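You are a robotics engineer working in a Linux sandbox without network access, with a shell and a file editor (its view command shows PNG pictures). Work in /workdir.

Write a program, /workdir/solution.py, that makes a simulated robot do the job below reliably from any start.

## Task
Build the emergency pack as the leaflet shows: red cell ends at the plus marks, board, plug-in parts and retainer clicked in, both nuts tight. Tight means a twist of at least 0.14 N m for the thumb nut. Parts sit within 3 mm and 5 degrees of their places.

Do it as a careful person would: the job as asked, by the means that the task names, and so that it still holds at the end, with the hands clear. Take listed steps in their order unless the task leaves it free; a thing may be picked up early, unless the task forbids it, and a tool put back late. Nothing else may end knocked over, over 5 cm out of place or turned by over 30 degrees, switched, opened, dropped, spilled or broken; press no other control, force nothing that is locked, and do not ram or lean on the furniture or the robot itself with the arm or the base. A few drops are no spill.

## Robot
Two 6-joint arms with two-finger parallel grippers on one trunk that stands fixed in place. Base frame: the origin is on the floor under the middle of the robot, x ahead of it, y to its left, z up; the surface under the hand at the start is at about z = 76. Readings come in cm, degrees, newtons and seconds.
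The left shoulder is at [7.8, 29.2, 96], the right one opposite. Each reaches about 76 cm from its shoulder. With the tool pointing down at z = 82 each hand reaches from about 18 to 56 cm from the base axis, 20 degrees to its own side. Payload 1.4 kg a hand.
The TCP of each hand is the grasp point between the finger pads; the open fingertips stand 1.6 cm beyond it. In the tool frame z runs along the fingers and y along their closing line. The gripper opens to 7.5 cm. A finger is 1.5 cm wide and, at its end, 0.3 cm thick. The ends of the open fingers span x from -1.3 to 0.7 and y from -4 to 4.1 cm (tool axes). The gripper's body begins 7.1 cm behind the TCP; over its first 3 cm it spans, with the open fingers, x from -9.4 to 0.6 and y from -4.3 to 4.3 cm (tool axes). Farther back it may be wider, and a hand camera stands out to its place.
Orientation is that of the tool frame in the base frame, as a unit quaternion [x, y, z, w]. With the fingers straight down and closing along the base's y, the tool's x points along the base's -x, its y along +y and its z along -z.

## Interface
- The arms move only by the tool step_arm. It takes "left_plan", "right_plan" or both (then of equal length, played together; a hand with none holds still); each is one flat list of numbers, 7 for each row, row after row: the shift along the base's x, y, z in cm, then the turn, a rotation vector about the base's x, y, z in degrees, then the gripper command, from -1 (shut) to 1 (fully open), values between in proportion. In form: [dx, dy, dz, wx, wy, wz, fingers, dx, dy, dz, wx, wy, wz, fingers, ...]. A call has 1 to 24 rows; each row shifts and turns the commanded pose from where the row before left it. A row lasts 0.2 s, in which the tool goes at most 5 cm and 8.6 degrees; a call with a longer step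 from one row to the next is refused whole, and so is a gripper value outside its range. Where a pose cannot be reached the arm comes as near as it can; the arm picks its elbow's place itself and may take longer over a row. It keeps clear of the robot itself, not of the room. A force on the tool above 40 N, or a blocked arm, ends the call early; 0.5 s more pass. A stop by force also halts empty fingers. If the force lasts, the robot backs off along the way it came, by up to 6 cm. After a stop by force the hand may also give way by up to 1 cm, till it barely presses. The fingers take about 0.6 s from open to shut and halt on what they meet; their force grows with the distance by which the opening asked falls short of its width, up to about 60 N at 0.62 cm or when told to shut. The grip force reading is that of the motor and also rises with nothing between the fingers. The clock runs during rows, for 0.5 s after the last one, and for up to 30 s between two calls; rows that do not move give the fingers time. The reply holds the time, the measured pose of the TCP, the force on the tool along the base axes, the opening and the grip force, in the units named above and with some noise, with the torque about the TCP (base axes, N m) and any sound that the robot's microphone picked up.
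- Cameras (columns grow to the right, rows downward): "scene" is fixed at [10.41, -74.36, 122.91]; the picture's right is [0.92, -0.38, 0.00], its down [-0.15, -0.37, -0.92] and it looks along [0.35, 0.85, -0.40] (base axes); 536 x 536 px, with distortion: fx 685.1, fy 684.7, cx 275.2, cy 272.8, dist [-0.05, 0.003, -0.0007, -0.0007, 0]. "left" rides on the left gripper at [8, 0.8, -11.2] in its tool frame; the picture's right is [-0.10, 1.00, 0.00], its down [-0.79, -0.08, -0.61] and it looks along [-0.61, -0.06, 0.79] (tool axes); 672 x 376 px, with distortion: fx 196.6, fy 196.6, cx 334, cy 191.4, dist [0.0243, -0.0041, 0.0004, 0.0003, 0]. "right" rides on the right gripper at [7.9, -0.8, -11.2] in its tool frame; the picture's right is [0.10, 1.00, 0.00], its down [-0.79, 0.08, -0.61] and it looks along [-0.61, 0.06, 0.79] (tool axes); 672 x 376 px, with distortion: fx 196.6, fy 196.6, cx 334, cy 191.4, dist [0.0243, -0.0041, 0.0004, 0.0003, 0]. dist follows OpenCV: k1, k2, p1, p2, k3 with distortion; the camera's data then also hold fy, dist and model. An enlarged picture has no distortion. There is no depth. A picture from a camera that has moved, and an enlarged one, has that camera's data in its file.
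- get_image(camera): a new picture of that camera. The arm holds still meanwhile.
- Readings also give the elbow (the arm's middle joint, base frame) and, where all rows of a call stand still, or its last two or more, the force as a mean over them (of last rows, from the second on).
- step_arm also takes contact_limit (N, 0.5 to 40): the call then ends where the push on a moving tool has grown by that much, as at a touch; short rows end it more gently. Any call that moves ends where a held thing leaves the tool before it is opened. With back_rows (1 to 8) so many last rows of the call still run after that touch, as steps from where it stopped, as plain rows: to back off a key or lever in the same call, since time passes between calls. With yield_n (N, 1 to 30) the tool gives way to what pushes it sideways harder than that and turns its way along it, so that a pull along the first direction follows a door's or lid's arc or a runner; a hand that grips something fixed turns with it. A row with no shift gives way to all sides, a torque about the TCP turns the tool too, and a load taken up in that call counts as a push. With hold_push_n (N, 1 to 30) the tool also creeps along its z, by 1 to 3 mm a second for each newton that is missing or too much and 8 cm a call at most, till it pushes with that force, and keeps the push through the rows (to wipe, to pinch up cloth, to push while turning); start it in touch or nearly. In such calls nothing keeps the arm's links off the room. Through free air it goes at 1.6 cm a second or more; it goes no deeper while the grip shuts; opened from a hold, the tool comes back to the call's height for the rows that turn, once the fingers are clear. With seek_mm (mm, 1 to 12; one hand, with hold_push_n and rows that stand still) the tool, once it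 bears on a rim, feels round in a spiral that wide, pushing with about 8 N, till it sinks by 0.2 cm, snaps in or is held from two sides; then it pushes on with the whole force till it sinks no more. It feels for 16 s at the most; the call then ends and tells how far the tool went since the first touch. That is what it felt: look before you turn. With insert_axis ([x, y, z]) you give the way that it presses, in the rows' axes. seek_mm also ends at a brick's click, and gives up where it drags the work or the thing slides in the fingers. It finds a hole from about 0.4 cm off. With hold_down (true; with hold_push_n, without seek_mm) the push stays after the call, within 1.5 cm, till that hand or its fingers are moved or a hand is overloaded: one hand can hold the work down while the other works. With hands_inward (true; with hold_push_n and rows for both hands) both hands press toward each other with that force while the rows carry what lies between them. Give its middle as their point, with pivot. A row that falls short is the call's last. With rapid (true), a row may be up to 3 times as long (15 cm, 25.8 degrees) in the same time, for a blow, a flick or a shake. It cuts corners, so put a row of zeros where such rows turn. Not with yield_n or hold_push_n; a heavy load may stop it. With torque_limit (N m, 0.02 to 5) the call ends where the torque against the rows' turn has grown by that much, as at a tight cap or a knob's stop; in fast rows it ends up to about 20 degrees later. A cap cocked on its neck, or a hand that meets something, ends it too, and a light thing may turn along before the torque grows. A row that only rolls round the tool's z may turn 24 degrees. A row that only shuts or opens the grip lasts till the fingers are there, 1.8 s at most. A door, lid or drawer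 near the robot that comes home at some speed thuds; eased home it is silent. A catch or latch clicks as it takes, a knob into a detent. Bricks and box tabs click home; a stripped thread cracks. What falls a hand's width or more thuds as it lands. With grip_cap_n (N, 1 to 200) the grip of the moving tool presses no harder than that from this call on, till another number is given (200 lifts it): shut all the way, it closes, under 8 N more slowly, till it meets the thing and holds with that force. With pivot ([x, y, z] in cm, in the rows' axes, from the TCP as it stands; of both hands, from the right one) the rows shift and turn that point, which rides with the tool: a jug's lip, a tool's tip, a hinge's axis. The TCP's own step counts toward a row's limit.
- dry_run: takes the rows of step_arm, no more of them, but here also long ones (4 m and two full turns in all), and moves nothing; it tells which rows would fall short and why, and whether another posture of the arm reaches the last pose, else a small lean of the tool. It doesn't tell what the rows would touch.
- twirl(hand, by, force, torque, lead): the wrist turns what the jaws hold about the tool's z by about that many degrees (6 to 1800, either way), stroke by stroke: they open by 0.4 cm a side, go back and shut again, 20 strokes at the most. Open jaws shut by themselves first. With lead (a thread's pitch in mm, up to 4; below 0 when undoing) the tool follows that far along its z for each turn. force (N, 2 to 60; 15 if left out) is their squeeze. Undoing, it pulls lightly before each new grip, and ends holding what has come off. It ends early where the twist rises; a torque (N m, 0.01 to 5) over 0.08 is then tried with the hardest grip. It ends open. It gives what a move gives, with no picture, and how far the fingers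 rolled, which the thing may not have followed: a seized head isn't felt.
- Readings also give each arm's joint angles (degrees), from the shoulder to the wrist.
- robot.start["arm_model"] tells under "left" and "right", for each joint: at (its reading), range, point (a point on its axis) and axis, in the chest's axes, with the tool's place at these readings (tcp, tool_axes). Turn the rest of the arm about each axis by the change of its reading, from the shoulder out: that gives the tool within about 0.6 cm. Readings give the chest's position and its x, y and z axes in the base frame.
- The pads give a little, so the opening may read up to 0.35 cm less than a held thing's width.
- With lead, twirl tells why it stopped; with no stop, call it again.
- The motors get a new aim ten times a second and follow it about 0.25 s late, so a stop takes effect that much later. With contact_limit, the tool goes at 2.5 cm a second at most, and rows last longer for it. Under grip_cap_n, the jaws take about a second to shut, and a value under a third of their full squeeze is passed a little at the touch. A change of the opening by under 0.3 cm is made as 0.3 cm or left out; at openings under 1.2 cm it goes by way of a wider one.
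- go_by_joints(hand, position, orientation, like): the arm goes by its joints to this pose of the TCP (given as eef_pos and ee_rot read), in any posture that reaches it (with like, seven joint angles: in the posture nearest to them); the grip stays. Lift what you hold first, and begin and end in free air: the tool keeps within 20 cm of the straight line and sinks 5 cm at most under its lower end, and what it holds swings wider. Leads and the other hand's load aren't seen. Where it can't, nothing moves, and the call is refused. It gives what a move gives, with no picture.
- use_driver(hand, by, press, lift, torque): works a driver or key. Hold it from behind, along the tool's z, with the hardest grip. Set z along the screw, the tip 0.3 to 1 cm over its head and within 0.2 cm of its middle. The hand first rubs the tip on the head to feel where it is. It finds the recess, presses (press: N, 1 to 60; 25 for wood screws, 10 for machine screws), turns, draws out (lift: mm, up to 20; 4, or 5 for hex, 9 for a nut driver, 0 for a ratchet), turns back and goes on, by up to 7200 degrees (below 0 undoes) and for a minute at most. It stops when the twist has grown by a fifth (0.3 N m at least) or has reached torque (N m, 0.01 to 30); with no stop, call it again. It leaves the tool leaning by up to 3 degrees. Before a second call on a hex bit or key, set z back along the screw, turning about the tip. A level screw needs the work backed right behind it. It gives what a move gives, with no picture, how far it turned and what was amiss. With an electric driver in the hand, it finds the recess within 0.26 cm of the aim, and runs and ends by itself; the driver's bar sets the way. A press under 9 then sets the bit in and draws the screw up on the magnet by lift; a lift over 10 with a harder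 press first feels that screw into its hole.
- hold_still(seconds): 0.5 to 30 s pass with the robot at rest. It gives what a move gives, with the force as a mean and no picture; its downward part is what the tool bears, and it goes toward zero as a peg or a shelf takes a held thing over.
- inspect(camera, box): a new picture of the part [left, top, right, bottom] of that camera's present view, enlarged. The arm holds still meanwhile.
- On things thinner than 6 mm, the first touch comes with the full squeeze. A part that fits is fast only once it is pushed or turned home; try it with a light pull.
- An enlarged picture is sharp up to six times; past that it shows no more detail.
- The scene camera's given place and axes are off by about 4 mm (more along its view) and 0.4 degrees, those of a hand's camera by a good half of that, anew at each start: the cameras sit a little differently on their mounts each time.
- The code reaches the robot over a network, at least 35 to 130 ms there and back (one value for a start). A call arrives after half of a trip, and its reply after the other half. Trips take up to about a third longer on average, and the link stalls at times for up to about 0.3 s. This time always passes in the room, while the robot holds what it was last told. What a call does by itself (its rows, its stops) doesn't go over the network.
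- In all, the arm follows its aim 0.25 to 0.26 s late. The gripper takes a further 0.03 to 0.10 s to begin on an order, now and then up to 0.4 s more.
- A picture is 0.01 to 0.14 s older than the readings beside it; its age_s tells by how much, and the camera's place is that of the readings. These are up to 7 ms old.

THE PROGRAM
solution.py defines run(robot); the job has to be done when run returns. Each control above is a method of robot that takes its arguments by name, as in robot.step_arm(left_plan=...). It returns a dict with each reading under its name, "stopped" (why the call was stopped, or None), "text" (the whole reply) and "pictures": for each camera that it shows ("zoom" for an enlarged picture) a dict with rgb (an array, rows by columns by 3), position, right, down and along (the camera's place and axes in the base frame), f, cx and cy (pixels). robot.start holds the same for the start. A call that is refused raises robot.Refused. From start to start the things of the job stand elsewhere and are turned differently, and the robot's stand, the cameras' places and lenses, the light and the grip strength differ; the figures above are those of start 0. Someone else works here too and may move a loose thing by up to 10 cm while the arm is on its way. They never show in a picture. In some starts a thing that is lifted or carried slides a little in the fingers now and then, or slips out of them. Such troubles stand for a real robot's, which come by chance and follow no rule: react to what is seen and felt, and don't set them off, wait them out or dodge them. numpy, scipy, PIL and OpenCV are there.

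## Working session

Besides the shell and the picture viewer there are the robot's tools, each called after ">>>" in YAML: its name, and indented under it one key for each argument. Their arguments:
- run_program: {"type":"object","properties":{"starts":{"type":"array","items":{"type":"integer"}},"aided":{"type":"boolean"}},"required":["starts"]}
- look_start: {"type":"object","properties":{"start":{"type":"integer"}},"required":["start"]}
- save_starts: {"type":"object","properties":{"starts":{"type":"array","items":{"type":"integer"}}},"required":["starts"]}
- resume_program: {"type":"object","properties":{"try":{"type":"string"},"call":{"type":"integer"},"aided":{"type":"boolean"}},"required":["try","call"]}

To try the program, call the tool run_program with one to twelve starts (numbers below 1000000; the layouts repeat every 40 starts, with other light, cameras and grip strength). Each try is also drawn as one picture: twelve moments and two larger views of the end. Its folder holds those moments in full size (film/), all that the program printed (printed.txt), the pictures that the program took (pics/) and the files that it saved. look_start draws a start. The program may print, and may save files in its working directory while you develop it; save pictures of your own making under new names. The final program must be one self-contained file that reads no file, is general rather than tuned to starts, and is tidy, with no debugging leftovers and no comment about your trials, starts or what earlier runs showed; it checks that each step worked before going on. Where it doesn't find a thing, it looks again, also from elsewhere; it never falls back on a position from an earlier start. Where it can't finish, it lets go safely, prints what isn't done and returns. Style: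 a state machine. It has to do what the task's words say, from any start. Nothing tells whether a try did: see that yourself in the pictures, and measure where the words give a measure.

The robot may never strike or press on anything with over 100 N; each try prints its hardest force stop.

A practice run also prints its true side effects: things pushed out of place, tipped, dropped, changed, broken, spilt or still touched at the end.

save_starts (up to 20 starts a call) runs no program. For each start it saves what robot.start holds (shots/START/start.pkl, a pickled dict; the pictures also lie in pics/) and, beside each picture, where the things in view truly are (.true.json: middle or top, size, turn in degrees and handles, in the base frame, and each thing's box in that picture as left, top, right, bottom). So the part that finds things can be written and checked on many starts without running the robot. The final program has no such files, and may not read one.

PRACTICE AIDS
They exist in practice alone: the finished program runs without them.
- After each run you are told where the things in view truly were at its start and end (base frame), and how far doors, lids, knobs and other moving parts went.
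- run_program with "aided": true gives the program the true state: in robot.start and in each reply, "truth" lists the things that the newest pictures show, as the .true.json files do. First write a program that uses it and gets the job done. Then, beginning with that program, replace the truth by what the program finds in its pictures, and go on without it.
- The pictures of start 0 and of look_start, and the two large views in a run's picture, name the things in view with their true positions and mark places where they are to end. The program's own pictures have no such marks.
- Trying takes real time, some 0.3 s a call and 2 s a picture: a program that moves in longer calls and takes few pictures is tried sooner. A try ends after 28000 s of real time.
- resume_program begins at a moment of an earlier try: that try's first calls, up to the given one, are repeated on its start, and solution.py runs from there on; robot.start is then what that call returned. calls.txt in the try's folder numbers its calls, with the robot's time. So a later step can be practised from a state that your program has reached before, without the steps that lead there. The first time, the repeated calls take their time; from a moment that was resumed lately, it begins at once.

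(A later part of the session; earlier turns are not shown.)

```bash
cd /workdir && cat src/k_robot.py src/l_handling.py src/m_job.py
```

```text
# ----------------------------------------------------------- moving and seeing

# For the left arm: where the tool goes to view the table, its heading and its lean. The right one mirrors them.
STATIONS = [(30, 32, 99, 0, -10), (33, 16, 98, -60, 5), (42, 12, 97, -25, 15), (44, 34, 97, 10, 15),
            (32, 46, 97, 50, -5)]
PARKING = (25, 44, 98, 0, 0)
SHUT = 0.3


def station(side, x, y, z, yaw, lean):
    return pose([x, -SIDE[side] * y, z], tool_down(-SIDE[side] * yaw, lean))


class Worker:
    """Both arms at the bench: getting about, and finding and measuring things."""

    def __init__(self, robot):
        self.arms = [Arm(robot, side) for side in SIDE]
        self.bench = Bench()
        self.calibration = Calibration({arm.side: arm.kinematics for arm in self.arms})
        self.random = np.random.default_rng(0)

    def other(self, arm):
        return self.arms[arm is self.arms[0]]

    def travel(self, arm, goal, without=(), alone=True):
        """Take the tool to a pose by a way that is clear; tells whether there was one."""
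        if alone:
            self.park(self.other(arm))
        routes = find_route(arm, self.bench.ground(without, layer=4.2), goal)
        for route in itertools.islice(routes, 3):
            poses = arm.way(route)
            if arm.can_follow(poses):
                arm.follow(poses)
                if np.linalg.norm(gap(arm.pose, goal)[0]) > 2:
                    raise Trouble(f"the {arm.side} arm did not get there")
                return True
        return False

    def park(self, arm):
        goal = station(arm.side, *PARKING)
        if np.linalg.norm(gap(arm.pose, goal)[0]) > 6 and not self.travel(arm, goal, alone=False):
            raise Trouble(f"the {arm.side} arm finds no way out")

    def seat_camera(self, arm):
        """Find how the hand's camera sits, from a picture of the fingers."""
        arm.grip = 1.5
        self.park(arm)
        for _ in range(4):
            arm.fingers(1.5)
            seat = find_seat(arm.look(apply(arm.pose, -0.7 * X), 3.3), arm.opening)
            if seat is not None:
                arm.kinematics.seat = seat
                return
            arm.line(shifted(arm.pose, [3, 2 * SIDE[arm.side], 0]))
        raise Trouble(f"the {arm.side} camera does not show its fingers")

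    def survey(self, scatter=0.0):
        """Pictures of the whole table; `scatter` moves the stations about."""
        views = []
        for arm in self.arms:
            arm.grip, (width, height) = SHUT, arm.image_size
            for place in STATIONS:
                place = place + scatter * self.random.uniform(-1, 1, 5) * [3, 5, 1, 25, 10]
                if self.travel(arm, station(arm.side, *place)):
                    views += [arm.picture(box) for box in ([0, 0, width, height], [16, 0, width / 2 + 16, height / 2],
                                                           [width / 2 - 16, 0, width - 16, height / 2])]
        for arm in self.arms:
            own = [view for view in views if view.posture[0] == arm.side]
            if arm.table_colour is None and own:
                arm.table_colour = table_colour(own)
            for view in own:
                view.table = arm.table_colour
        return views

    def find_marks(self, views):
        """Find the case and the cover, and with them a first calibration; tells whether both arms saw them."""
        found = [(name, view, fit_edges(SHAPES[name], T, [view], [2, 2, 2, 5, 5, 5], (14, 9, 6, 4, 3)))
                 for view in views for name, T in white_bars(view)]
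        for name in ("cover", "case"):
            fits = [(view, fit) for kind, view, fit in found if kind == name and fit.support > 0.55]
            groups = [[(view, fit) for view, fit in fits if (np.linalg.norm(gap(one.pose, fit.pose), axis=1) < [8, 25]).all()]
                      for _, one in fits]
            for view, fit in max(groups, key=lambda group: sum(fit.support - 0.4 for _, fit in group), default=[]):
                self.calibration.add(view, name, fit)
        if {view.posture[0] for view, _ in self.calibration.sightings} != set(SIDE):
            return False
        self.calibration.solve()
        for view in views:
            self.sight_marks(view)
        return True

    def sight_marks(self, view):
        sighted = [self.calibration.sight(view, name) for name in self.calibration.marks]
        if any(sighted):
            self.calibration.solve()
        for name, T in self.calibration.marks.items():
            self.bench.things[name].move(T)
        return any(sighted)

    def calibrate(self, arm, wanted=7):
        """Look at the marks from the postures that tell the most about the arm's errors."""
        calibration, good = self.calibration, 0
        weights = np.diag(1 / np.array([0.04, 0.04, 0.06, 0.3, 0.15, 0.1]))
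        for attempt in range(2 * wanted):
            name = list(calibration.marks)[attempt % len(calibration.marks)]
            points = apply(calibration.marks[name], KINDS[name].hull[::7])
            tools, sights, costs = viewpoints(arm, self.bench.ground(), points, (22, 28, 35), 5.0)
            gains = {}
            for k in self.random.permutation(np.flatnonzero((costs < costs.min(initial=NEVER) + 3.5)))[:80]:
                posture = arm.side, arm.kinematics.reading(tools[k], arm.play), arm.play
                J = weights @ calibration.slopes(posture, name, calibration.marks[name])
                gains[k] = np.linalg.slogdet(np.eye(6) + J @ calibration.covariance @ J.T)[1] - 0.3 * costs[k]
            if any(self.travel(arm, tools[k]) for k in sorted(gains, key=gains.get, reverse=True)[:4]):
                arm.rest()
                good += self.sight_marks(arm.look(apply(calibration.marks[name], KINDS[name].corners), 2.0))
            if good == wanted:
                break
        return good

    def view_of(self, points, margin, without=(), unlike=(), arms=None, **options):
        """Go where some points can be seen well, if possible unlike in earlier views, and take a picture."""
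        ground, choices = self.bench.ground(without), []
        for arm in arms or self.arms:
            tools, sights, costs = viewpoints(arm, ground, points, **options)
            for view in unlike:
                costs = costs + 5 * ramp(sights @ unit(points.mean(0) - view.camera[:3, 3]), 0.75, 0.95)
            choices += [(costs[k], arm, tools[k]) for k in np.argsort(costs)[:12:3]]
        for _, arm, tool in sorted(choices, key=lambda choice: choice[0]):
            arm.grip = arm.grip if arm.load else SHUT
            if self.travel(arm, tool):
                arm.rest()
                view = arm.look(points, margin)
                self.bench.screen(view, points, without)
                return view
        raise Trouble("no arm can look there")

    def examine(self, place, things):
        """Look closely at a place; gives whichever of these lost things lies there its pose."""
        kinds = {thing.kind: thing for thing in reversed(things)}
        radius = max(kind.radius for kind in kinds)
        views = [self.view_of(place + circle(0, 0, radius, 0, 8), 1.5)]
        floor = self.bench.floor(place)
        guesses = [guess for kind in kinds for guess in first_guesses(views[0], kind, place, floor)]
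        enough = 0.42 if things[0].name in FIXTURES else 0.58
        for least in (enough - 0.13, enough - 0.08, enough - 0.04):
            ranked = ranked_guesses(guesses)
            merit, best = ranked[0]
            if merit < least:
                return None
            rivals = [score for score, guess in ranked
                      if guess.kind is not best.kind or best.kind.turn_between(guess.pose, best.pose) > 20]
            if len(views) > 1 and merit > enough + 0.1 and merit > max(rivals, default=0) + 0.04:
                break
            points = apply(best.pose, best.kind.hull)
            views.append(self.view_of(points, 0.8, unlike=views))
            guesses = [guess for score, guess in ranked[:6] if score > merit - 0.2]
            silhouettes = {kind: Silhouette(views[-1], kind, points.mean(0)) for kind in kinds if PAINTS[kind.name]}
            for guess in guesses:
                guess.refine(views[-1], silhouettes.get(guess.kind), 0.7)
        merit, best = ranked_guesses(guesses)[0]
        middle = apply(best.pose, best.kind.centre)
        if merit < enough or any(np.linalg.norm(thing.middle - middle) < 0.9 for thing in self.bench.placed()):
            return None
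        kinds[best.kind].move(self.bench.settled(best.kind, best.pose))
        return kinds[best.kind]

    def search(self, thing, views, everywhere=False):
        """Look for a lost thing wherever these pictures show its colour."""
        tops = views if views[0].posture is None else [top_view(views, TABLE_Z + z) for z in (0.6, 1.3)]
        colour = PART_COLOURS.get(thing.kind.name)
        places = likely_places(tops, thing.kind, self.bench.open_ground(tops[0], thing.kind, everywhere))
        for place in places:
            alike = [other for other in self.bench.things.values() if other.pose is None and
                     (other is thing or colour and PART_COLOURS.get(other.kind.name) == colour)]
            if thing.pose is None:
                self.examine(place, sorted(alike, key=lambda other: other is not thing))
        return thing.pose is not None


# ---------------------------------------------------------------- handling

SPARE = 0.22
PINCH = np.array([0.085, 0.0, 1.35])


class Fitter(Worker):
    """Picks things up, puts them down and fits them."""

    def hover(self, arm, tool, least=3.0):
        """Go above a tool pose, clear of what stands round it; tells whether there was a way."""
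        ground = self.bench.ground()
        height = max(least, 0.6 - ground.above(ground.near, apply(tool, hand_points(arm))))
        return self.travel(arm, arm.kinematics.tool(raised_reading(arm, tool, height), arm.play))

    def rise(self, arm, height):
        q = raised_reading(arm, arm.pose, height)
        arm.follow(arm.way([q], 1.0))

    def measure(self, arm, view, thing, shift, turn, least=0.5):
        """Correct the pose of a thing on the bench from a picture; tells whether it showed there."""
        self.bench.screen(view, apply(thing.pose, thing.kind.hull), self.bench.family(thing))
        if arm.load is not None:
            view.screens.append((arm.load.kind.shape, inv(arm.kinematics.mount) @ arm.load.in_hand, 0.06))
        fit = find_shape(self.bench.assembly(thing), thing.pose, view, self.bench.spread(thing, shift, turn), 2 * shift)
        if fit.support > least:
            thing.move(fit.pose)
        return fit.support > least

    def measure_load(self, arm, view, least=0.5):
        """Find from a picture how the held thing sits in the hand; tells whether it showed."""
        thing, tool = arm.load, view.camera @ inv(arm.kinematics.mount)
        T = tool @ thing.gripped
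        self.bench.screen(view, apply(T, thing.kind.hull), [])
        spread = spread_about(T, apply(tool, PINCH), [0.15, 0.04, 0.12], [1.0, 5.0, 1.5], tool[:3, :3])
        if thing.kind.name == "button":
            spread[5, 5] += 16
        fit = find_shape(thing.kind.shape, T, view, spread, 0.4)
        if fit.support > least:
            thing.in_hand = inv(tool) @ fit.pose
        return fit.support > least

    def load_points(self, arm):
        return apply(arm.pose @ arm.load.in_hand, arm.load.kind.hull)

    def pick(self, arm, thing, grasp, width):
        """Take a thing by a grasp; tells whether there was a way to it."""
        kind = thing.kind
        arm.grip = min(width + 2.0, FULL_OPENING)
        if not self.hover(arm, kind.squared(thing.pose) @ grasp):
            return False
        arm.rest()
        if not self.measure(arm, arm.look(apply(thing.pose, kind.hull), 1.0), thing, 0.3, 3.0):
            thing.seen = None
            raise Trouble(f"the {thing.name} is not where it was")
        tool = kind.squared(thing.pose) @ grasp
        arm.grip = min(width + 2 * SPARE + 0.1, FULL_OPENING)
        ground = self.bench.ground()
        clear = 0.4 - ground.above(ground.near, apply(tool, place_fingers(width, SPARE)))
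        arm.settle(shifted(tool, max(clear, 0.8) * Z))
        if arm.descend(tool, 0.5):
            if arm.pose[2, 3] > tool[2, 3] + 0.3:
                raise Trouble(f"the fingers meet something beside the {thing.name}")
            arm.shift(0.15 * Z)
        arm.fingers(0.0)
        if not -0.4 < arm.opening - width < 0.2:
            raise Trouble(f"the fingers did not close on the {thing.name}")
        thing.seen = kind.squared(thing.pose) if kind.name == "cell" else thing.pose
        off = inv(arm.pose) @ kind.squared(thing.pose) @ grasp
        point = apply(off, PINCH) * [1, 0, 1]
        snapped = pose(point, ry(rotvec(off)[1])) @ pose(-PINCH)
        thing.in_hand = thing.gripped = snapped @ inv(off) @ inv(arm.pose) @ thing.pose
        arm.load = thing
        self.rise(arm, 3.0)
        arm.rest()
        if not self.measure_load(arm, arm.look(self.load_points(arm), 0.6)):
            raise Trouble(f"the {thing.name} does not show in the hand")
        return True

    def let_go(self, arm, spare=0.25):
        thing = arm.load
        thing.seen, thing.in_hand, arm.load = arm.pose @ thing.in_hand, None, None
        arm.fingers(min(arm.opening + 0.2 + 2 * spare, FULL_OPENING))

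    def set_down(self, arm, place):
        """Put the held thing on the table; tells whether there was a way."""
        thing = arm.load
        if not self.hover(arm, place @ inv(thing.in_hand), 2.0):
            return False
        arm.rest()
        if not self.measure_load(arm, arm.look(self.load_points(arm), 0.6)):
            raise Trouble(f"the {thing.name} does not show in the hand")
        tool = place @ inv(thing.in_hand)
        arm.settle(shifted(tool, 0.6 * Z), 0.1)
        arm.descend(shifted(tool, -0.6 * Z))
        self.let_go(arm)
        thing.seen = self.bench.flattened(thing.kind, thing.seen)[1]
        self.rise(arm, 3.0)
        return True

    def line_up(self, arm, turn, height, shift=0.3):
        """Look at the held part and its host, and set the part just above its seat."""
        thing, host = arm.load, arm.load.host
        arm.rest()
        near = apply(thing.home, thing.kind.hull * [1, 1, 0])
        view = arm.look(np.vstack([self.load_points(arm), near]), 1.5)
        if not self.measure_load(arm, view):
            raise Trouble(f"the {thing.name} does not show in the hand")
        if not self.measure(arm, view, host, shift, 3 * shift):
            raise Trouble(f"the {host.name} does not show where it was")
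        arm.settle(shifted(thing.home @ turn, height * Z) @ inv(thing.in_hand), 0.04)


# ------------------------------------------------------------ state machine

class State(enum.Enum):
    SURVEY = enum.auto()
    CALIBRATE = enum.auto()
    LOCATE = enum.auto()
    FINISH = enum.auto()


SEARCH_ORDER = ["cover", "case", "board", "rest", "cell 1", "cell 2", "cell 3", "nut 1", "nut 2", "block", "selector",
                "button", "mains", "fuse", "retainer", "lamp"]


class Job:
    def __init__(self, robot):
        self.worker = Fitter(robot)
        self.bench = self.worker.bench
        self.views = []
        self.state = State.SURVEY

    def step(self):
        self.state = getattr(self, self.state.name.lower())()

    def survey(self):
        for arm in self.worker.arms:
            self.worker.seat_camera(arm)
        for scatter in (0, 1, 1):
            self.views += self.worker.survey(scatter)
            if self.worker.find_marks(self.views):
                self.bench.leaflet = find_leaflet(top_view(self.views, TABLE_Z))
                if self.bench.leaflet is not None:
                    return State.CALIBRATE
        raise Trouble("the case, the cover or the leaflet was not found")

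    def calibrate(self):
        for arm in reversed(self.worker.arms):
            self.worker.calibrate(arm)
        for view in {view for view, _ in self.worker.calibration.sightings} | set(self.views):
            self.worker.sight_marks(view)
        for view in self.views:
            view.camera = self.worker.calibration.camera(view.posture)
        self.bench.leaflet, self.bench.leaflet_doubt = find_leaflet(top_view(self.views, TABLE_Z)), 0.7
        return State.LOCATE

    def locate(self):
        tops = [top_view(self.views, TABLE_Z + z) for z in (0.6, 1.3)]
        for name in SEARCH_ORDER:
            thing = self.bench.things[name]
            if thing.pose is None:
                self.worker.search(thing, tops)
        return State.FINISH

    def finish(self):
        for arm in self.worker.arms:
            self.worker.park(arm)


def run(robot):
    job = Job(robot)
    while job.state is not None:
        job.step()
```

```bash
cd /workdir && cat dev.py hooks.py exh.py h_e1.py h_truth.py build.py py
```

```text
"""Development harness: logs, overlays and resumable state round the real program."""
import sys,os,pickle,time,traceback,glob
os.environ.setdefault('OPENBLAS_NUM_THREADS','1')
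import numpy as np, cv2, sol, devlib
cv2.setNumThreads(1)
from sol import *
np.set_printoptions(precision=2,suppress=True,linewidth=220)
LOG=[None]; N=[0]; ROBOT=[None]
NAME={'pack case':'case','pack cover':'cover','control board':'board','battery cell':'cell','thumb nut':'nut','cell rest':'rest','kitting block':'block','leaflet':'leaflet','fuse carrier':'fuse','current selector':'selector','test button':'button','lamp terminal':'lamp','mains terminal':'mains','cell retainer':'retainer'}
def log(*a):
    if LOG[0] is None: return print(*a)
    print(*a,file=LOG[0],flush=True)
class Proxy:
    def __init__(self,robot): self._r=robot; self.calls=0; self.t=robot.start.get('t',0); self.truth={}; self.start=robot.start; self.Refused=robot.Refused
    def __getattr__(self,k):
        f=getattr(self._r,k)
        def call(**kw):
            self.calls+=1
            try: r=f(**kw)
            except self.Refused as e: log('   REFUSED',k,e); raise
            self.t=r.get('t',self.t)
            for t in r.get('truth',[]):
                n=NAME[t['name']]; L=self.truth.setdefault(n,[]); L[:]=[u for u in L if n in('cell','nut') and np.linalg.norm(np.subtract(u['centre'],t['centre']))>1][-4:]+[t]
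            if k=='dry_run':
                if any('fall short' in x for x in r): log('   dry:',[v for x,v in r.items() if 'fall short' in x][0][:150])
            elif k not in('inspect','get_image'):
                ex=[l for l in r['text'].split('\n') if l and not l.startswith(('t:','left_','right_','chest','left joints','right joints','truth'))]
                opts={a:b for a,b in kw.items() if not a.endswith('_plan') and a!='seconds'}
                if ex or opts or r.get('stopped'):
                    s=kw.get('hand') or ('left' if 'left_plan' in kw else 'right')
                    log(f'   #{self.calls} {k} {opts} F',r[s+'_force'],'o',r[s+'_opening'],'z',r[s+'_eef_pos'][2],'|',' '.join(ex)[:400])
            return r
        return call
def _get(self):
    d=dict(self.__dict__); d.pop('smooth'); d['_slopes']={}; d['_tints']=None; return d
def _set(self,d):
    self.__dict__.update(d); self.smooth=cv2.GaussianBlur(self.rgb.astype(np.float32),(0,0),0.8)
View.__getstate__=_get; View.__setstate__=_set
FIXED={**{('kind',k):v for k,v in KINDS.items()},**{('shape',k):v for k,v in SHAPES.items()}}; IDS={id(v):k for k,v in FIXED.items()}
def save(obj,path):
    class P(pickle.Pickler):
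        def persistent_id(self,o): return ('robot',) if isinstance(o,Proxy) else IDS.get(id(o))
    with open(path,'wb') as f: P(f).dump(obj)
def load(path,robot=None):
    class U(pickle.Unpickler):
        def persistent_load(self,k): return robot if k==('robot',) else FIXED[k]
    return U(open(path,'rb')).load()
def draw(view,items,tag):
    N[0]+=1; name=f'dbg/{N[0]:03d}_{tag}'.replace(' ','')
    cv2.imwrite(name+'.jpg',devlib.overlay(vars(sol),view,items,1,f'{N[0]} {tag}')); save((view,items),name+'.pkl'); return N[0]
def vs_truth(name,middle):
    L=ROBOT[0].truth.get(name.split()[0]) if ROBOT[0] else None
    if not L: return ''
    t=min(L,key=lambda t:np.linalg.norm(middle-t['centre'])); return f"err {middle-t['centre']} (true yaw {t['yaw']} tilt {t['tilt']})"
def wrap_method(cls,name):
    def deco(hook):
        f=getattr(cls,name); setattr(cls,name,lambda *a,**k: hook(f,*a,**k))
    return deco
exec(open('/workdir/hooks.py').read())
def run(robot):
    os.makedirs('dbg',exist_ok=True); os.makedirs('st',exist_ok=True); LOG[0]=open('log.txt','w'); r=ROBOT[0]=Proxy(robot); t0=time.time()
    cfg=eval(open('/workdir/cfg.txt').read())
    if robot.start.get('t',1)>0:
        job,r.calls,r.t,r.truth=load(cfg['resume'],r); log('resumed',cfg['resume'],job.state)
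    else: job=Job(r)
    if 'hook' in cfg: exec(open(cfg['hook']).read(),{**globals(),'job':job,'r':r})
    try:
        while job.state is not None:
            name=job.state.name; th=getattr(job,'thing',None)
            log(f'[{r.calls}] t={r.t:.0f} cpu={time.process_time():.0f} {name} {th.name if th else ""}')
            save((job,r.calls,r.t,r.truth),f'st/{r.calls:04d}_{name}.pkl')
            if name in cfg.get('stop',()) or (th and f'{name} {th.name}' in cfg.get('stop',())) or time.time()-t0>cfg.get('limit',1e9): break
            job.step()
    except Exception:
        log(traceback.format_exc()); print(traceback.format_exc()[-600:])
    log(f'END calls {r.calls} t={r.t:.0f} cpu={time.process_time():.0f} real={time.time()-t0:.0f}')
@wrap_method(Job,'calibrate')
def _(f,self):
    out=f(self); C=self.worker.calibration
    log('  misses',np.sort(list(C.solve().values())).round(0))
    for a in self.worker.arms: log('  ',a.side,a.kinematics.errors)
    for k,T in C.marks.items(): log('  ',k,round(heading(T[:,0]),1),vs_truth(k,apply(T,KINDS[k].centre)))
    L=self.bench.leaflet; log('   leaflet',round(heading(L[:,0])-90,1),vs_truth('leaflet',apply(L,[9.65,0,13.3])))
    return out
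LAST={}
@wrap_method(Guess,'refine')
def _(f,self,view,*a):
    out=f(self,view,*a); self.view=view; return out
_rg=sol.ranked_guesses
def _ranked(guesses):
    R=_rg(guesses); g=R[0][1]
    if LAST.get('v') is not g.view:
        LAST['v']=g.view; n=draw(g.view,[(g.kind.shape,g.pose)],g.kind.name)
        log(f'    view {n}',' | '.join(f'{h.kind.name[:4]} {m:.2f} s{h.supports[-1]:.2f} a{h.agreed[-1]/h.areas[-1]:.2f} d{h.kind.turn_between(h.pose,g.pose):.0f}' for m,h in R[:4]))
    return R
sol.ranked_guesses=_ranked
@wrap_method(Worker,'examine')
def _(f,self,place,things):
    log('  examine',place,[t.name for t in things]); t=f(self,place,things)
    if t: log('  found',t.name,t.middle,'up',t.pose[2,:3],'yaw x/y',round(heading(t.pose[:,0])),round(heading(t.pose[:,1])),vs_truth(t.name,t.middle))
    return t
_fs=sol.find_shape
def _find(shape,T,view,spread,reach):
    fit=_fs(shape,T,view,spread,reach); LAST['fit']=(shape,T,fit); return fit
sol.find_shape=_find
def fitlog(tag,view,frame=np.eye(4)):
    shape,T,fit=LAST['fit']; n=draw(view,[(shape,fit.pose)],tag); c=shape.corners().mean(0); R=frame[:3,:3]
    log(f'    {n} {tag} s{fit.support:.2f} n{fit.count} sw{getattr(fit,"swell",0):.3f} moved',R.T@(apply(fit.pose,c)-apply(T,c)),(R.T@gap(T,fit.pose)[1]).round(1))
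@wrap_method(Fitter,'measure')
def _(f,self,arm,view,thing,*a,**k):
    out=f(self,arm,view,thing,*a,**k); fitlog(thing.name,view); return out
@wrap_method(Fitter,'measure_load')
def _(f,self,arm,view,*a,**k):
    out=f(self,arm,view,*a,**k); fitlog('held_'+arm.load.name,view,arm.pose); return out
# experiment helpers (exec'd in hooks)
w=job.worker; b=job.bench; TH=b.things
if not b.table.any(): paint_=np.zeros(CHART_CELLS,np.uint8); paint(paint_,rectangle(19,75,-52,52,0),1); b.table=paint_>0
for t_ in TH.values(): t_.gripped=getattr(t_,'gripped',None)
for a_ in w.arms: a_.clicks=getattr(a_,"clicks",0)
TH["board"].seat=pose([BOARD_X,0,BOARD_Z])
def mark(name):
    log(f'[{r.calls}] t={r.t:.0f} {name}'); save((job,r.calls,r.t,r.truth),f'st/{r.calls:04d}_{name}.pkl')
def tilt(T): return round(angle_between(T[:3,2],-Z)),round(heading(T[:3,1]))
def plan_for(th,lean=20):
    t0=time.time(); goals=[th.home@t for t in th.kind.turns]
    P=Plan(th,w.arms,b.ground([th],apply(b.case.pose,b.case.kind.hull)),goals,lean); log('  plan',th.name,f'{time.time()-t0:.1f}s'); return P
def take(th,P):
    for cost,arm,tool,width in P.picks()[:6]:
        log('  pick',arm.side,f'cost {cost:.1f} width {width:.2f} lean/y',tilt(tool),'q',inverse(arm.side,tool).round())
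        if w.pick(arm,th,inv(th.kind.squared(th.pose))@tool,width): log('  opening',arm.opening); return arm
    raise Trouble('no pick')
def rel(arm,turn=np.eye(4)):
    th=arm.load; off=inv(th.home@turn)@arm.pose@th.in_hand; return off[:3,3]
def probe(arm,turn,step=0.15,most=26,n=40,where=None):
    f0=arm.force; out=[]; c=arm.clicks
    for k in range(n):
        arm.shift(-step*Z); F=arm.force-f0
        p=rel(arm,turn) if where is None else where(); out.append(f'{p[2]:.2f}:{F[2]:.0f}'+'*'*(arm.clicks-c)); c=arm.clicks
        if F[2]>most or '*' in out[-1]: break
        if F[2]>12: step=max(step,0.25)
    log('  probe',' '.join(out),'| xy',p[:2],'F',F)
    for k in range(8):
        F=arm.force-f0
        if F[2]>2.5: arm.shift(Z*F[2]/25)
    log('  eased',rel(arm,turn) if where is None else where(),arm.force-f0)
def truth_rel(th):
    c=r.truth['case'][0]; C=pose([c['centre'][0],c['centre'][1],76],rz(c['yaw'])); want=apply(inv(b.case.pose)@th.home,th.kind.centre)
    L=[(apply(inv(C),t['centre']),t) for t in r.truth[th.kind.name]]; p,t=min(L,key=lambda x:np.linalg.norm(x[0]-want))
    log('  truth in case',th.name,p,'want',want,'yaw',t['yaw']-c['yaw'],'tilt',t['tilt'],'case',c['centre'],c['yaw'])
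def snap(arm,pts,margin=1.5,tag='snap'):
    v=arm.look(pts,margin); draw(v,[],tag); r.get_image(camera=arm.side); return v
def carry(arm,P):
    th=arm.load
    for cost,place,final in P.destinations(arm)[:6]:
        tool=place@inv(th.in_hand); log('  dest',final,f'{cost:.1f}',place[:3,3],'lean/y',tilt(tool),'q',inverse(arm.side,tool).round())
        if final:
            if w.hover(arm,tool,3.0): return inv(th.home)@place
        elif w.set_down(arm,place): return None
    raise Trouble('no dest')
exec(open('/workdir/exh.py').read())
ENTRY={'board':0.8,'cell':0.8,'retainer':0.6,'cover':1.35,'nut':1.05}
def body_pictures():
    arm=w.arms[1]; out=[]
    for yaw,op in ((0,0.3),(-65,0.3),(-65,7.5),(25,7.5),(25,2.5),(115,2.5)):
        arm.grip=op; w.travel(arm,pose([32,-34,94],tool_down(yaw))); arm.rest(1)
        out.append((r.inspect(camera='scene',box=[130,40,536,446])['pictures']['zoom'],arm.pose,arm.opening))
    pickle.dump(out,open('body.pkl','wb'))
try:
  if eval(open('/workdir/cfg.txt').read()).get('body'): body_pictures()
  for name in eval(open('/workdir/cfg.txt').read())['parts']:
    th=TH[name]
    for trial in range(4):
        if th.fitted: break
        P=plan_for(th,eval(open('/workdir/cfg.txt').read()).get('lean',{}).get(name,20))
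        arm=next((a for a in w.arms if a.load is th),None) or take(th,P)
        turn=carry(arm,P)
        if turn is None: mark('PUT'); continue
        e=ENTRY.get(th.kind.name,0.7)
        w.line_up(arm,turn,e+0.6); w.line_up(arm,turn,e+0.3,0.1); log('  rel',rel(arm,turn)); mark('LINED')
        if th.kind.name=='nut':
            log('  contact',arm.descend(th.home@turn@inv(th.in_hand),0.15),rel(arm,turn),arm.force); mark('ON')
            for k in range(3):
                arm.note(r.twirl(hand=arm.side,by=1800,force=15,torque=0.2,lead=0.8)); log('  ',rel(arm,turn),arm.force,arm.opening)
            arm.grip=arm.opening
        else: probe(arm,turn,most=26 if th.name!='cover' else 12)
        w.let_go(arm); w.rise(arm,3); th.fitted=True
        snap(arm,apply(th.pose,th.kind.hull)); truth_rel(th); mark('DONE')
except Exception: log(traceback.format_exc())
job.state=None
# locate by truth hints
def _locate(self):
    w=self.worker; b=self.bench; off=b.case.middle-r.truth['case'][0]['centre']
    for name in ['board','rest','cell 1','cell 2','cell 3','nut 1','nut 2','block','selector','button','mains','fuse','retainer','lamp']:
        th=b.things[name]; k=int(name[-1])-1 if name[-1].isdigit() else 0
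        t=r.truth[name.split()[0]][k]; w.examine(np.array(t['centre'])+off,[th])
    return State.FINISH
Job.locate=_locate
"""Concatenate src into sol.py (for development) or solution.py (with 'final')."""
import glob,sys,os
text=''.join(open(f).read() for f in sorted(glob.glob('/workdir/src/*.py')))
compile(text,'sol.py','exec')
open('/workdir/sol.tmp','w').write(text); os.replace('/workdir/sol.tmp','/workdir/sol.py')
open('/workdir/solution.py','w').write(text if 'final' in sys.argv else "import sys; sys.path.insert(0,'/workdir')\nfrom dev import run\n")
print(len(text.splitlines()),'lines')
#!/bin/bash
rm -f /workdir/tmp/*.png; cd /workdir; PYTHONPATH=/workdir:$PYTHONPATH python3 "$@"
```

```bash
cd /workdir && cat src/i_colours.py
```

```text
# ----------------------------------------------------------------- colours

def table_colour(views):
    """The usual colour of the table in one camera's pictures."""
    points = grid(np.arange(34, 60.0), np.arange(-36, 36.0), [TABLE_Z])
    found = []
    for view in views:
        seen = apply(inv(view.camera), points)
        shown = (seen[:, 2] > 1) & view.within(view.pixels(seen)) & ~view.screened(seen)
        found.append(view.colours(view.pixels(seen))[shown])
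    return np.median(np.vstack(found), 0)


def ramp(values, low, high):
    return np.clip((values - low) / (high - low), 0, 1)


# Hue, its tolerance, and the least saturation.
HUES = {"green": (95, 22, 0.3), "red": (-25, 7, 0.6), "brown": (-10, 4.5, 0.4), "orange": (1, 6, 0.6),
        "gold": (18, 7, 0.5), "blue": (186, 20, 0.4)}


def likeness(view, colour, scale):
    """How well each pixel fits a colour, from 0 to 1; `scale` is in pixels to the centimetre."""
    light, warmth, green = view.tints()
    saturation = np.hypot(warmth, 1.15 * green)
    if colour in HUES:
        hue, tolerance, least = HUES[colour]
        off = np.abs(wrap(np.degrees(np.arctan2(1.15 * green, warmth)) - hue))
        return ramp(saturation, 0.4 * least, least) * ramp(off, 1.7 * tolerance, tolerance)
    if colour == "white":
        return ramp(light + 2 * warmth, 0.2, 0.45) * ramp(saturation, 0.5, 0.35) * ramp(warmth, 0.02, 0.08)
    tone = light + 2 * warmth if colour == "grey" else light
    small = cv2.resize(tone, None, fx=2 / scale, fy=2 / scale, interpolation=cv2.INTER_AREA)
    around = cv2.medianBlur(np.clip(128 + 100 * small, 0, 255).astype(np.uint8), 13 if colour == "grey" else 25)
    tone = tone - (cv2.resize(around, tone.shape[::-1]).astype(np.float32) - 128) / 100
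    return (ramp(tone, 0.08, 0.25) if colour == "grey" else ramp(tone, -0.25, -0.55)) * ramp(saturation, 0.35, 0.2)


def top_view(views, z):
    """The plane at height z as if seen from far above: each spot has the median of its colours in the views."""
    picture = {"rgb": np.zeros((340, 540, 3), np.uint8), "f": 8000.0, "cx": 270.0, "cy": 170.0}
    camera = pose([52, 0, z + 2000], np.column_stack([-Y, -X, -Z]))
    points = View(picture, camera).on_plane(grid(range(340), range(540))[:, ::-1], z).astype(np.float32)
    layers = np.full((len(views), 340, 540, 3), 255, np.uint8)
    counts = np.zeros((340, 540), int)
    grey = np.full(3, 110.0)
    for layer, view in zip(layers, views):
        seen = apply(inv(view.camera).astype(np.float32), points).reshape(340, 540, 3)
        pixels = view.pixels(seen).astype(np.float32)
        shown = (cv2.remap(view.clear(), pixels, None, cv2.INTER_NEAREST) > 0) & (seen[..., 2] > 1)
        shown &= view.camera[2, 3] - z > 0.4 * np.linalg.norm(seen, axis=2)
        colours = (cv2.remap(view.rgb, pixels, None, cv2.INTER_LINEAR)[shown] + 8.0) * (grey + 8) / (view.table + 8) - 8
        layer[shown] = np.clip(colours, 0, 254)
        counts += shown
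    layers.sort(axis=0, kind="stable")
    middle = sum(np.take_along_axis(layers, k[None, :, :, None], 0)[0] / 2
                 for k in (np.maximum(counts - 1, 0) // 2, np.minimum(counts // 2, len(views) - 1)))
    picture["rgb"] = np.where(counts[..., None] > 0, middle, grey).astype(np.uint8)
    top = View(picture, camera)
    top.table = grey
    return top


def best_match(top, values, boxes, headings):
    """Score and pose at which weighted boxes (x0, x1, y0, y1, weight) gather the most of a top view's values."""
    values = cv2.resize(np.float32(values), None, fx=0.5, fy=0.5, interpolation=cv2.INTER_AREA)
    half = math.ceil(2 * max(np.hypot(max(np.abs(box[:2])), max(np.abs(box[2:4]))) for box in boxes))
    best = (-math.inf, None)
    for angle in headings:
        kernel = np.zeros((2 * half + 1,) * 2, np.float32)
        for *sides, weight in boxes:
            mask = np.zeros_like(kernel)
            fill(mask, half - 2 * (rectangle(*sides, 0) @ rz(angle).T)[:, 1::-1], 1)
            kernel += weight * mask / mask.sum()
        _, score, _, pixel = cv2.minMaxLoc(cv2.filter2D(values, -1, kernel, borderType=cv2.BORDER_CONSTANT))
        if score > best[0]:
            best = (score, pose([*top.on_plane(2 * np.array(pixel) + 0.5, TABLE_Z)[:2], TABLE_Z], rz(angle)))
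    return best


def find_leaflet(top):
    """The middle of the leaflet's foot, with x pointing away from the reader; None if it doesn't show."""
    boxes = [(0, 2.5, -21, 21, 0.5), (0, 9, -20, 20, 0.5), (-2.5, 0, -21, 21, -0.6),
             (0, 2, 21, 25, -0.2), (0, 2, -25, -21, -0.2)]
    score, T = best_match(top, likeness(top, "white", 4), boxes, np.arange(-60, 61, 1.5))
    return T if score > 0.45 else None


def white_bars(view):
    """The case and the cover, as far as a picture shows them whole: names and rough poses."""
    light, warmth, green = view.tints()
    white = ((light > 0.1) & (warmth > 0.05) & (light + warmth > 0.3)) | (green > 0.1)
    white = cv2.morphologyEx(white.astype(np.uint8), cv2.MORPH_CLOSE, np.ones((3, 3), np.uint8))
    for outline in cv2.findContours(white, cv2.RETR_EXTERNAL, cv2.CHAIN_APPROX_SIMPLE)[0]:
        if cv2.contourArea(outline) < 600 or not view.within(outline[:, 0], 1).all():
            continue
        rim = view.on_plane(outline[:, 0], TABLE_Z + 1.3)[:, :2]
        middle, (length, width), angle = cv2.minAreaRect(rim.astype(np.float32))
        if length < width:
            length, width, angle = width, length, angle + 90
        if not (23 < length < 36 and 4.5 < width < 12):
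            continue
        inside = cv2.fillConvexPoly(np.zeros_like(white), cv2.convexHull(outline), 1) > 0
        for name, marked, least in (("cover", green > 0.1, 0.04), ("case", (warmth > 0.3) & (green < -0.08), 0.003)):
            if (marked & inside).sum() > least * inside.sum():
                mark = np.median(view.on_plane(np.argwhere(marked & inside)[:, ::-1], TABLE_Z + 1.3), 0)
                ahead = (mark[:2] - middle) @ rz(angle)[:2, 0] > 0
                yield name, pose([*middle, TABLE_Z], rz(angle + 180 * ahead))
                break


def find_table(top, inside):
    """A chart of the table's top: between its near edge, where that shows, and round the points `inside`."""
    outline = [inside]
    slope = cv2.Sobel(top.smooth, cv2.CV_32F, 0, 1, ksize=3)
    strength = ramp(np.abs(slope).max(2) / 8, 1.0, 5.0)
    across = np.linspace(inside[:, 1].min(), inside[:, 1].max(), 200)
    lines = grid(np.arange(TRUNK_X, inside[:, 0].min() + 4, 0.25), np.arange(-0.12, 0.12, 0.005))
    lines = lines[(lines[:, :1] + lines[:, 1:] * inside[:, 1] < inside[:, 0] - 0.3).all(1)]
    if len(lines):
        points = np.stack(np.broadcast_arrays(lines[:, :1] + lines[:, 1:] * across, across, TABLE_Z), -1)
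        scores = cv2.remap(strength, top.project(points).astype(np.float32), None, cv2.INTER_LINEAR).mean(1)
        edges = np.flatnonzero(scores > max(0.55, 0.85 * scores.max()))
        if len(edges):
            outline.append(points[edges[-1], [0, -1]] + 0.5 * X)
    chart = np.zeros(CHART_CELLS, np.uint8)
    paint(chart, np.vstack(outline), 1)
    return chart > 0


def paints(name):
    """The coloured patches of a kind of thing, the foremost last: a colour, and the corners of a solid or a face."""
    solids = [corners for corners, _ in SHAPES[name].solids]
    if name == "cell":
        return list(zip(("green", "red"), solids))
    if name == "board":
        frames = [(PART_COLOURS[part], rectangle(x - 0.86, x + 0.86, -half_y - 0.72, half_y + 0.72, 0.2))
                  for part, (x, _, half_y) in PLUGS.items() if part != "lamp"]
        return [("green", solids[0])] + frames + [("gold", solids[2])]
    if name == "cover":
        return [("white", solids[0]), ("green", rectangle(-10.5, 4.45, 0.67, 2.3, 2.6))]
    if name == "case":
        return [("white", corners) for corners in solids[:5]]
    return [(PART_COLOURS[name], corners) for corners in solids if name in PART_COLOURS]


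PART_COLOURS = {"selector": "blue", "fuse": "brown", "mains": "orange", "lamp": "grey", "button": "gold",
                "nut": "gold", "retainer": "black"}
PAINTS = {name: paints(name) for name in SHAPES}


class Silhouette:
    """Compares the coloured patches of a kind of thing, at trial poses, with a picture."""

    def __init__(self, view, kind, place):
        self.view, self.kind = view, kind
        scale = view.scale(place)
        self.shrink = min(1.0, 25 / math.sqrt(kind.radius) / scale)
        self.scale = scale * self.shrink
        self.colours = list(dict.fromkeys(colour for colour, _ in PAINTS[kind.name]))
        self.maps = [cv2.resize((2 * likeness(view, colour, scale) - 1) * view.clear(), None, fx=self.shrink,
                                fy=self.shrink, interpolation=cv2.INTER_AREA) for colour in self.colours]

    def match(self, T, reach=0.0):
        """The area that agrees less that which doesn't, the whole area, and the pose slid by up to `reach`."""
        patches = [(self.view.project(apply(T, corners)) + 0.5) * self.shrink - 0.5
                   for _, corners in PAINTS[self.kind.name]]
        low, high = np.floor(np.vstack(patches).min(0)), np.ceil(np.vstack(patches).max(0))
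        size, slide = np.minimum(high - low + 1, 600).astype(int), int(reach * self.scale)
        labels = np.zeros(size[::-1], np.uint8)
        for (colour, _), pixels in zip(PAINTS[self.kind.name], patches):
            fill(labels, pixels - low, 1 + self.colours.index(colour))
        move = np.column_stack([np.eye(2), slide - low])
        total = sum(cv2.matchTemplate(cv2.warpAffine(values, move, tuple(map(int, size + 2 * slide))),
                                      np.float32(labels == k + 1), cv2.TM_CCORR) for k, values in enumerate(self.maps))
        _, best, _, step = cv2.minMaxLoc(total)
        middle = apply(T, self.kind.centre)
        there = self.view.on_plane(self.view.project(middle) + (np.array(step) - slide) / self.shrink, middle[2])
        area = self.scale ** -2
        return best * area, max(np.count_nonzero(labels), 1) * area, shifted(T, there - middle) if slide else T


class Guess:
    """A pose that a thing may have, and how well the pictures so far bear it out."""

    def __init__(self, kind, T, spread):
        self.kind, self.pose, self.spread = kind, T, spread
        self.supports, self.agreed, self.areas = [], [], []

    def refine(self, view, silhouette, reach):
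        """Fit it to one more picture."""
        spread = self.spread + spread_about(self.pose, apply(self.pose, self.kind.centre), 0.1, 0.5)
        fit = find_shape(self.kind.shape, self.pose, view, spread, reach)
        self.pose, self.spread = fit.pose, np.linalg.inv(fit.information)
        agreed, area, _ = silhouette.match(fit.pose) if silhouette else (1.0, 1.0, None)
        self.supports.append(fit.support)
        self.agreed.append(agreed)
        self.areas.append(area)
        return self

    def merit(self, area=0.0):
        """Up to 1; `area` is how much of the thing's colour there is to explain."""
        agreement = sum(self.agreed) / max(sum(self.areas), area)
        return np.mean(self.supports) + 0.1 * (agreement - 0.5) * (self.kind.radius < 6)


def first_guesses(view, kind, place, floor, reach=2.0):
    """The poses in which a thing of this kind near `place` would look most like the picture."""
    silhouette = Silhouette(view, kind, place) if PAINTS[kind.name] else None
    poses = []
    for lie in kind.lies:
        upright = lie[2, 2] ** 2 > 0.5
        span = 1 if upright and kind.name == "nut" else 360 / len(kind.turns) if upright else 360
        poses += [kind.lying(rz(a) @ lie, place, floor) for a in np.arange(0, span, min(12, 40 / kind.radius))]
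    rankings = [search_edges(kind.shape, poses, view, reach, 5, len(poses))]
    if silhouette:
        rankings.append(sorted(((score, T) for score, _, T in (silhouette.match(T, reach) for T in poses)),
                               key=lambda item: -item[0]))
    chosen = []
    for ranked in rankings:
        best = []
        for _, T in ranked:
            if len(best) < 2 + len(kind.lies) and all(kind.turn_between(T, other) > 17 for other in best):
                best.append(T)
        chosen += best
    lean = 1.0 if kind.name in FIXTURES else 12.0
    return [Guess(kind, T, spread_about(T, apply(T, kind.centre), [1, 1, 0.04 * lean], [lean, lean, 12]))
            .refine(view, silhouette, 0.3) for T in chosen]


def ranked_guesses(guesses):
    area = max(sum(guess.agreed) for guess in guesses)
    return sorted(((guess.merit(area), guess) for guess in guesses), key=lambda item: -item[0])


def likely_places(tops, kind, allowed):
    """Where the top views show the colour of this kind of thing, the likeliest place first."""
    if not PAINTS[kind.name]:
        light, warmth, green = tops[0].tints()
        values = np.clip(-30 * green - 2 * light, -1, 2) * (np.hypot(warmth, green) < 0.15)
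        (x, y, _), edge = kind.corners.max(0), 1.5
        inner, outer = x * y, (x + edge) * (y + edge)
        boxes = [(-x, x, -y, y, outer / (outer - inner)), (-x - edge, x + edge, -y - edge, y + edge, -outer / (outer - inner))]
        return [best_match(tops[0], values * allowed, boxes, range(0, 180, 5))[1][:3, 3]]
    colour, blur = PAINTS[kind.name][0][0], 4 * min(0.3 * kind.radius, 2.5)
    maps = np.array([cv2.GaussianBlur(likeness(top, colour, 4) * np.float32(allowed), (0, 0), blur) for top in tops])
    values, places = maps.max(0), []
    while len(places) < 6:
        _, best, _, pixel = cv2.minMaxLoc(values)
        if best < 0.07:
            break
        top = tops[maps[:, pixel[1], pixel[0]].argmax()]
        places.append(top.on_plane(pixel, top.camera[2, 3] - 2000))
        cv2.circle(values, pixel, int(4 * kind.radius + 3), 0, -1)
    return places
```

```bash
cd /workdir && cut -c1-260 runs/021_start0/log.txt; ls runs/021_start0/ runs/021_start0/dbg/*.jpg runs/021_start0/st; cat devlib.py mont.py
```

```text
resumed /workdir/runs/020_start0/st/0914_DONE.pkl State.FINISH
  plan cell 1 0.7s
  pick left cost 2.1 width 1.45 lean/y (8, 44) q [61. 66. 47. 59. 92. 14.]
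    1 cell 1 s0.87 n158 sw-0.005 moved [ 0.12 -0.1  -0.04] [ 0.8 -0.4  0.2]
    2 held_cell 1 s0.79 n109 sw0.000 moved [-0.   -0.01 -0.02] [ 0.2 -0.7 -0.7]
  opening 1.29
  dest True 1.5 [40.25 15.96 76.83] lean/y (1, 90) q [20. 44. 92. 46. 90. 19.]
    3 held_cell 1 s0.84 n77 sw-0.004 moved [-0.01 -0.02  0.01] [ 0.  -0.2 -0.3]
    4 case s0.79 n784 sw0.002 moved [-0.07  0.09  0.11] [ 0.2 -0.   0. ]
    5 held_cell 1 s0.85 n82 sw-0.004 moved [ 0.   -0.02  0.01] [ 0.  -0.3 -0.1]
    6 case s0.79 n754 sw0.001 moved [0.03 0.04 0.03] [-0.1 -0.   0. ]
  rel [0.05 0.01 1.13]
[944] t=1109 LINED
  probe 1.02:-0 0.95:0 0.84:0 0.61:0 0.47:-2 0.38:-0 0.18:1 -0.05:0 -0.19:0 -0.33:-0 -0.39:2 -0.44:6 -0.48:8 -0.51:11 -0.53:11 -0.57:17 -0.63:19 -0.68:22 -0.78:26 -0.85:28 | xy [-0.12 -0.27] F [ 0.5  1.2 27.9]
  eased [-0.01  0.01 -0.45] [0.9 0.4 1.6]
  truth in case cell 1 [-10.21  -0.22   1.5 ] want [-10.3   -0.01   1.13] yaw 0.0 tilt 3 case [39.3, 6.1, 81.7] -89.0
[971] t=1130 DONE
  plan cell 2 0.5s
  pick right cost 5.4 width 1.45 lean/y (1, 76) q [ 15.  29. 116.  35.  90.  29.]
   dry: row 14, 15, 16, 22 (row 14: joint 4 at its end (1 is at the shoulder); short by 2.0 cm and 2.0 degrees; another posture of the arm reaches the last po
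   dry: row 9, 10, 11, 12, 13, 14, 15, 16, 17, 18, 19, 20, 22 (row 9: joint 4 at its end (1 is at the shoulder); short by 1.1 cm and 1.0 degrees; another post
   dry: row 15, 16, 17, 18, 19, 20, 21 (row 15: joint 4 at its end (1 is at the shoulder); short by 1.1 cm and 1.0 degrees; another posture of the arm reaches
Traceback (most recent call last):
  File "<string>", line 16, in <module>
  File "<string>", line 16, in take
  File "/workdir/sol.py", line 1973, in pick
    if not self.hover(arm, kind.squared(thing.pose) @ grasp):
           ~~~~~~~~~~^^^^^^^^^^^^^^^^^^^^^^^^^^^^^^^^^^^^^^^
  File "/workdir/sol.py", line 1937, in hover
    return self.travel(arm, arm.kinematics.tool(raised_reading(arm, tool, height), arm.play))
           ~~~~~~~~~~~^^^^^^^^^^^^^^^^^^^^^^^^^^^^^^^^^^^^^^^^^^^^^^^^^^^^^^^^^^^^^^^^^^^^^^^
  File "/workdir/sol.py", line 1772, in travel
    self.park(self.other(arm))
    ~~~~~~~~~^^^^^^^^^^^^^^^^^
  File "/workdir/sol.py", line 1786, in park
    raise Trouble(f"the {arm.side} arm finds no way out")
sol.Trouble: the left arm finds no way out

END calls 974 t=1130 cpu=5 real=63
runs/021_start0/dbg/001_cell1.jpg
runs/021_start0/dbg/002_held_cell1.jpg
runs/021_start0/dbg/003_held_cell1.jpg
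runs/021_start0/dbg/004_case.jpg
runs/021_start0/dbg/005_held_cell1.jpg
runs/021_start0/dbg/006_case.jpg
runs/021_start0/dbg/007_snap.jpg

runs/021_start0/:
calls.txt
dbg
film
film.png
log.txt
pics
printed.txt
solution.py
st

runs/021_start0/st:
0944_LINED.pkl
0971_DONE.pkl
"""Development helpers: load all src parts into one namespace."""
import glob, os
def load(ns, upto=None):
    for f in sorted(glob.glob('/workdir/src/*.py')):
        exec(compile(open(f).read(), f, 'exec'), ns)
        if upto and os.path.basename(f).startswith(upto): break

def overlay(ns, view, items, scale=2, label=None):
    """items: (shape, pose[, colour]) drawn as dots on the view."""
    import cv2, numpy as np
    im=cv2.resize(view.rgb[:,:,::-1].copy(),None,fx=scale,fy=scale,interpolation=cv2.INTER_CUBIC)
    for it in items:
        sh,T=it[:2]; col=it[2] if len(it)>2 else (255,0,255)
        p,d=sh.points(*ns['visible_edges'](sh,T,view,4.0,3000))
        if not len(p): continue
        for u,v in (view.project(ns['apply'](T,p))+0.5)*scale-0.5:
            cv2.circle(im,(int(round(u*16)),int(round(v*16))),12,col,-1,cv2.LINE_AA,4)
    if label: cv2.putText(im,label,(5,20),0,0.6,(0,255,255),2)
    return im

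def rectify(ns, view, T, z, xr, yr, ppc=60, grid=True):
    import cv2, numpy as np
    xs=np.arange(xr[0],xr[1],1/ppc); ys=np.arange(yr[1],yr[0],-1/ppc)
    P=np.stack(list(np.meshgrid(xs,ys))+[np.full((len(ys),len(xs)),z)],-1)
    uv=view.project(ns['apply'](T,P)).astype(np.float32)
    im=cv2.remap(view.rgb[:,:,::-1].copy(),uv,None,cv2.INTER_CUBIC)
    if grid:
        for x in range(int(np.ceil(xr[0])),int(xr[1])+1):
            u=int(round((x-xr[0])*ppc)); cv2.putText(im,str(x),(u+2,12),0,0.4,(0,255,255),1)
            for y in range(int(np.ceil(yr[0])),int(yr[1])+1):
                v=int(round((yr[1]-y)*ppc)); cv2.drawMarker(im,(u,v),(0,255,255),cv2.MARKER_CROSS,7,1)
        for y in range(int(np.ceil(yr[0])),int(yr[1])+1): cv2.putText(im,str(y),(2,int(round((yr[1]-y)*ppc))-2),0,0.4,(0,255,255),1)
    return im
import sys, cv2, numpy as np
def mont(files, out, cols=3, scale=1.0):
    ims=[cv2.imread(f) if isinstance(f,str) else f for f in files]
    ims=[cv2.resize(i,None,fx=scale,fy=scale,interpolation=cv2.INTER_CUBIC if scale>1 else cv2.INTER_AREA) for i in ims]
    h=max(i.shape[0] for i in ims); w=max(i.shape[1] for i in ims)
    rows=(len(ims)+cols-1)//cols
    M=np.zeros((rows*h,cols*w,3),np.uint8)
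    for k,i in enumerate(ims):
        M[(k//cols)*h:(k//cols)*h+i.shape[0],(k%cols)*w:(k%cols)*w+i.shape[1]]=i
    cv2.imwrite(out,M)
if __name__=='__main__':
    mont(sys.argv[4:],sys.argv[1],int(sys.argv[2]),float(sys.argv[3]))
```

```bash
cd /workdir && ls runs/021_start0/pics runs/021_start0/film | tail -40; ./py mont.py tmp/m.png 2 1.0 runs/021_start0/dbg/00{2,5,6,7}*.jpg; tail -32 runs/021_start0/calls.txt | cut -c1-200
```

```text
runs/021_start0/film:
00_692s.png
01_730s.png
02_769s.png
03_809s.png
04_853s.png
05_901s.png
06_901s.png
07_949s.png
08_999s.png
09_1053s.png
10_1109s.png
11_1132s.png

runs/021_start0/pics:
1002_zoom.json
1002_zoom.png
1034_zoom.json
1034_zoom.png
1035_left.json
1035_left.png
977_left.json
977_left.png
981_zoom.json
981_zoom.png
995_zoom.json
995_zoom.png
999_zoom.json
999_zoom.png
943 1108.2 s step_arm
944 1109.0 s step_arm
945 1110.0 s step_arm
946 1110.8 s step_arm
947 1111.6 s step_arm
948 1112.4 s step_arm
949 1113.2 s step_arm
950 1114.1 s step_arm
951 1114.9 s step_arm
952 1115.7 s step_arm
953 1116.5 s step_arm
954 1117.4 s step_arm
955 1118.2 s step_arm
956 1119.0 s step_arm
957 1119.8 s step_arm
958 1120.6 s step_arm
959 1121.5 s step_arm
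960 1122.3 s step_arm
961 1123.1 s step_arm
962 1123.9 s step_arm
963 1124.7 s step_arm
964 1125.5 s step_arm
965 1126.3 s step_arm
966 1127.2 s step_arm
967 1128.0 s step_arm
968 1129.0 s step_arm
969 1130.4 s step_arm
970 1130.5 s inspect
971 1130.7 s get_image
972 1131.5 s dry_run
973 1131.6 s dry_run
974 1131.8 s dry_run
```

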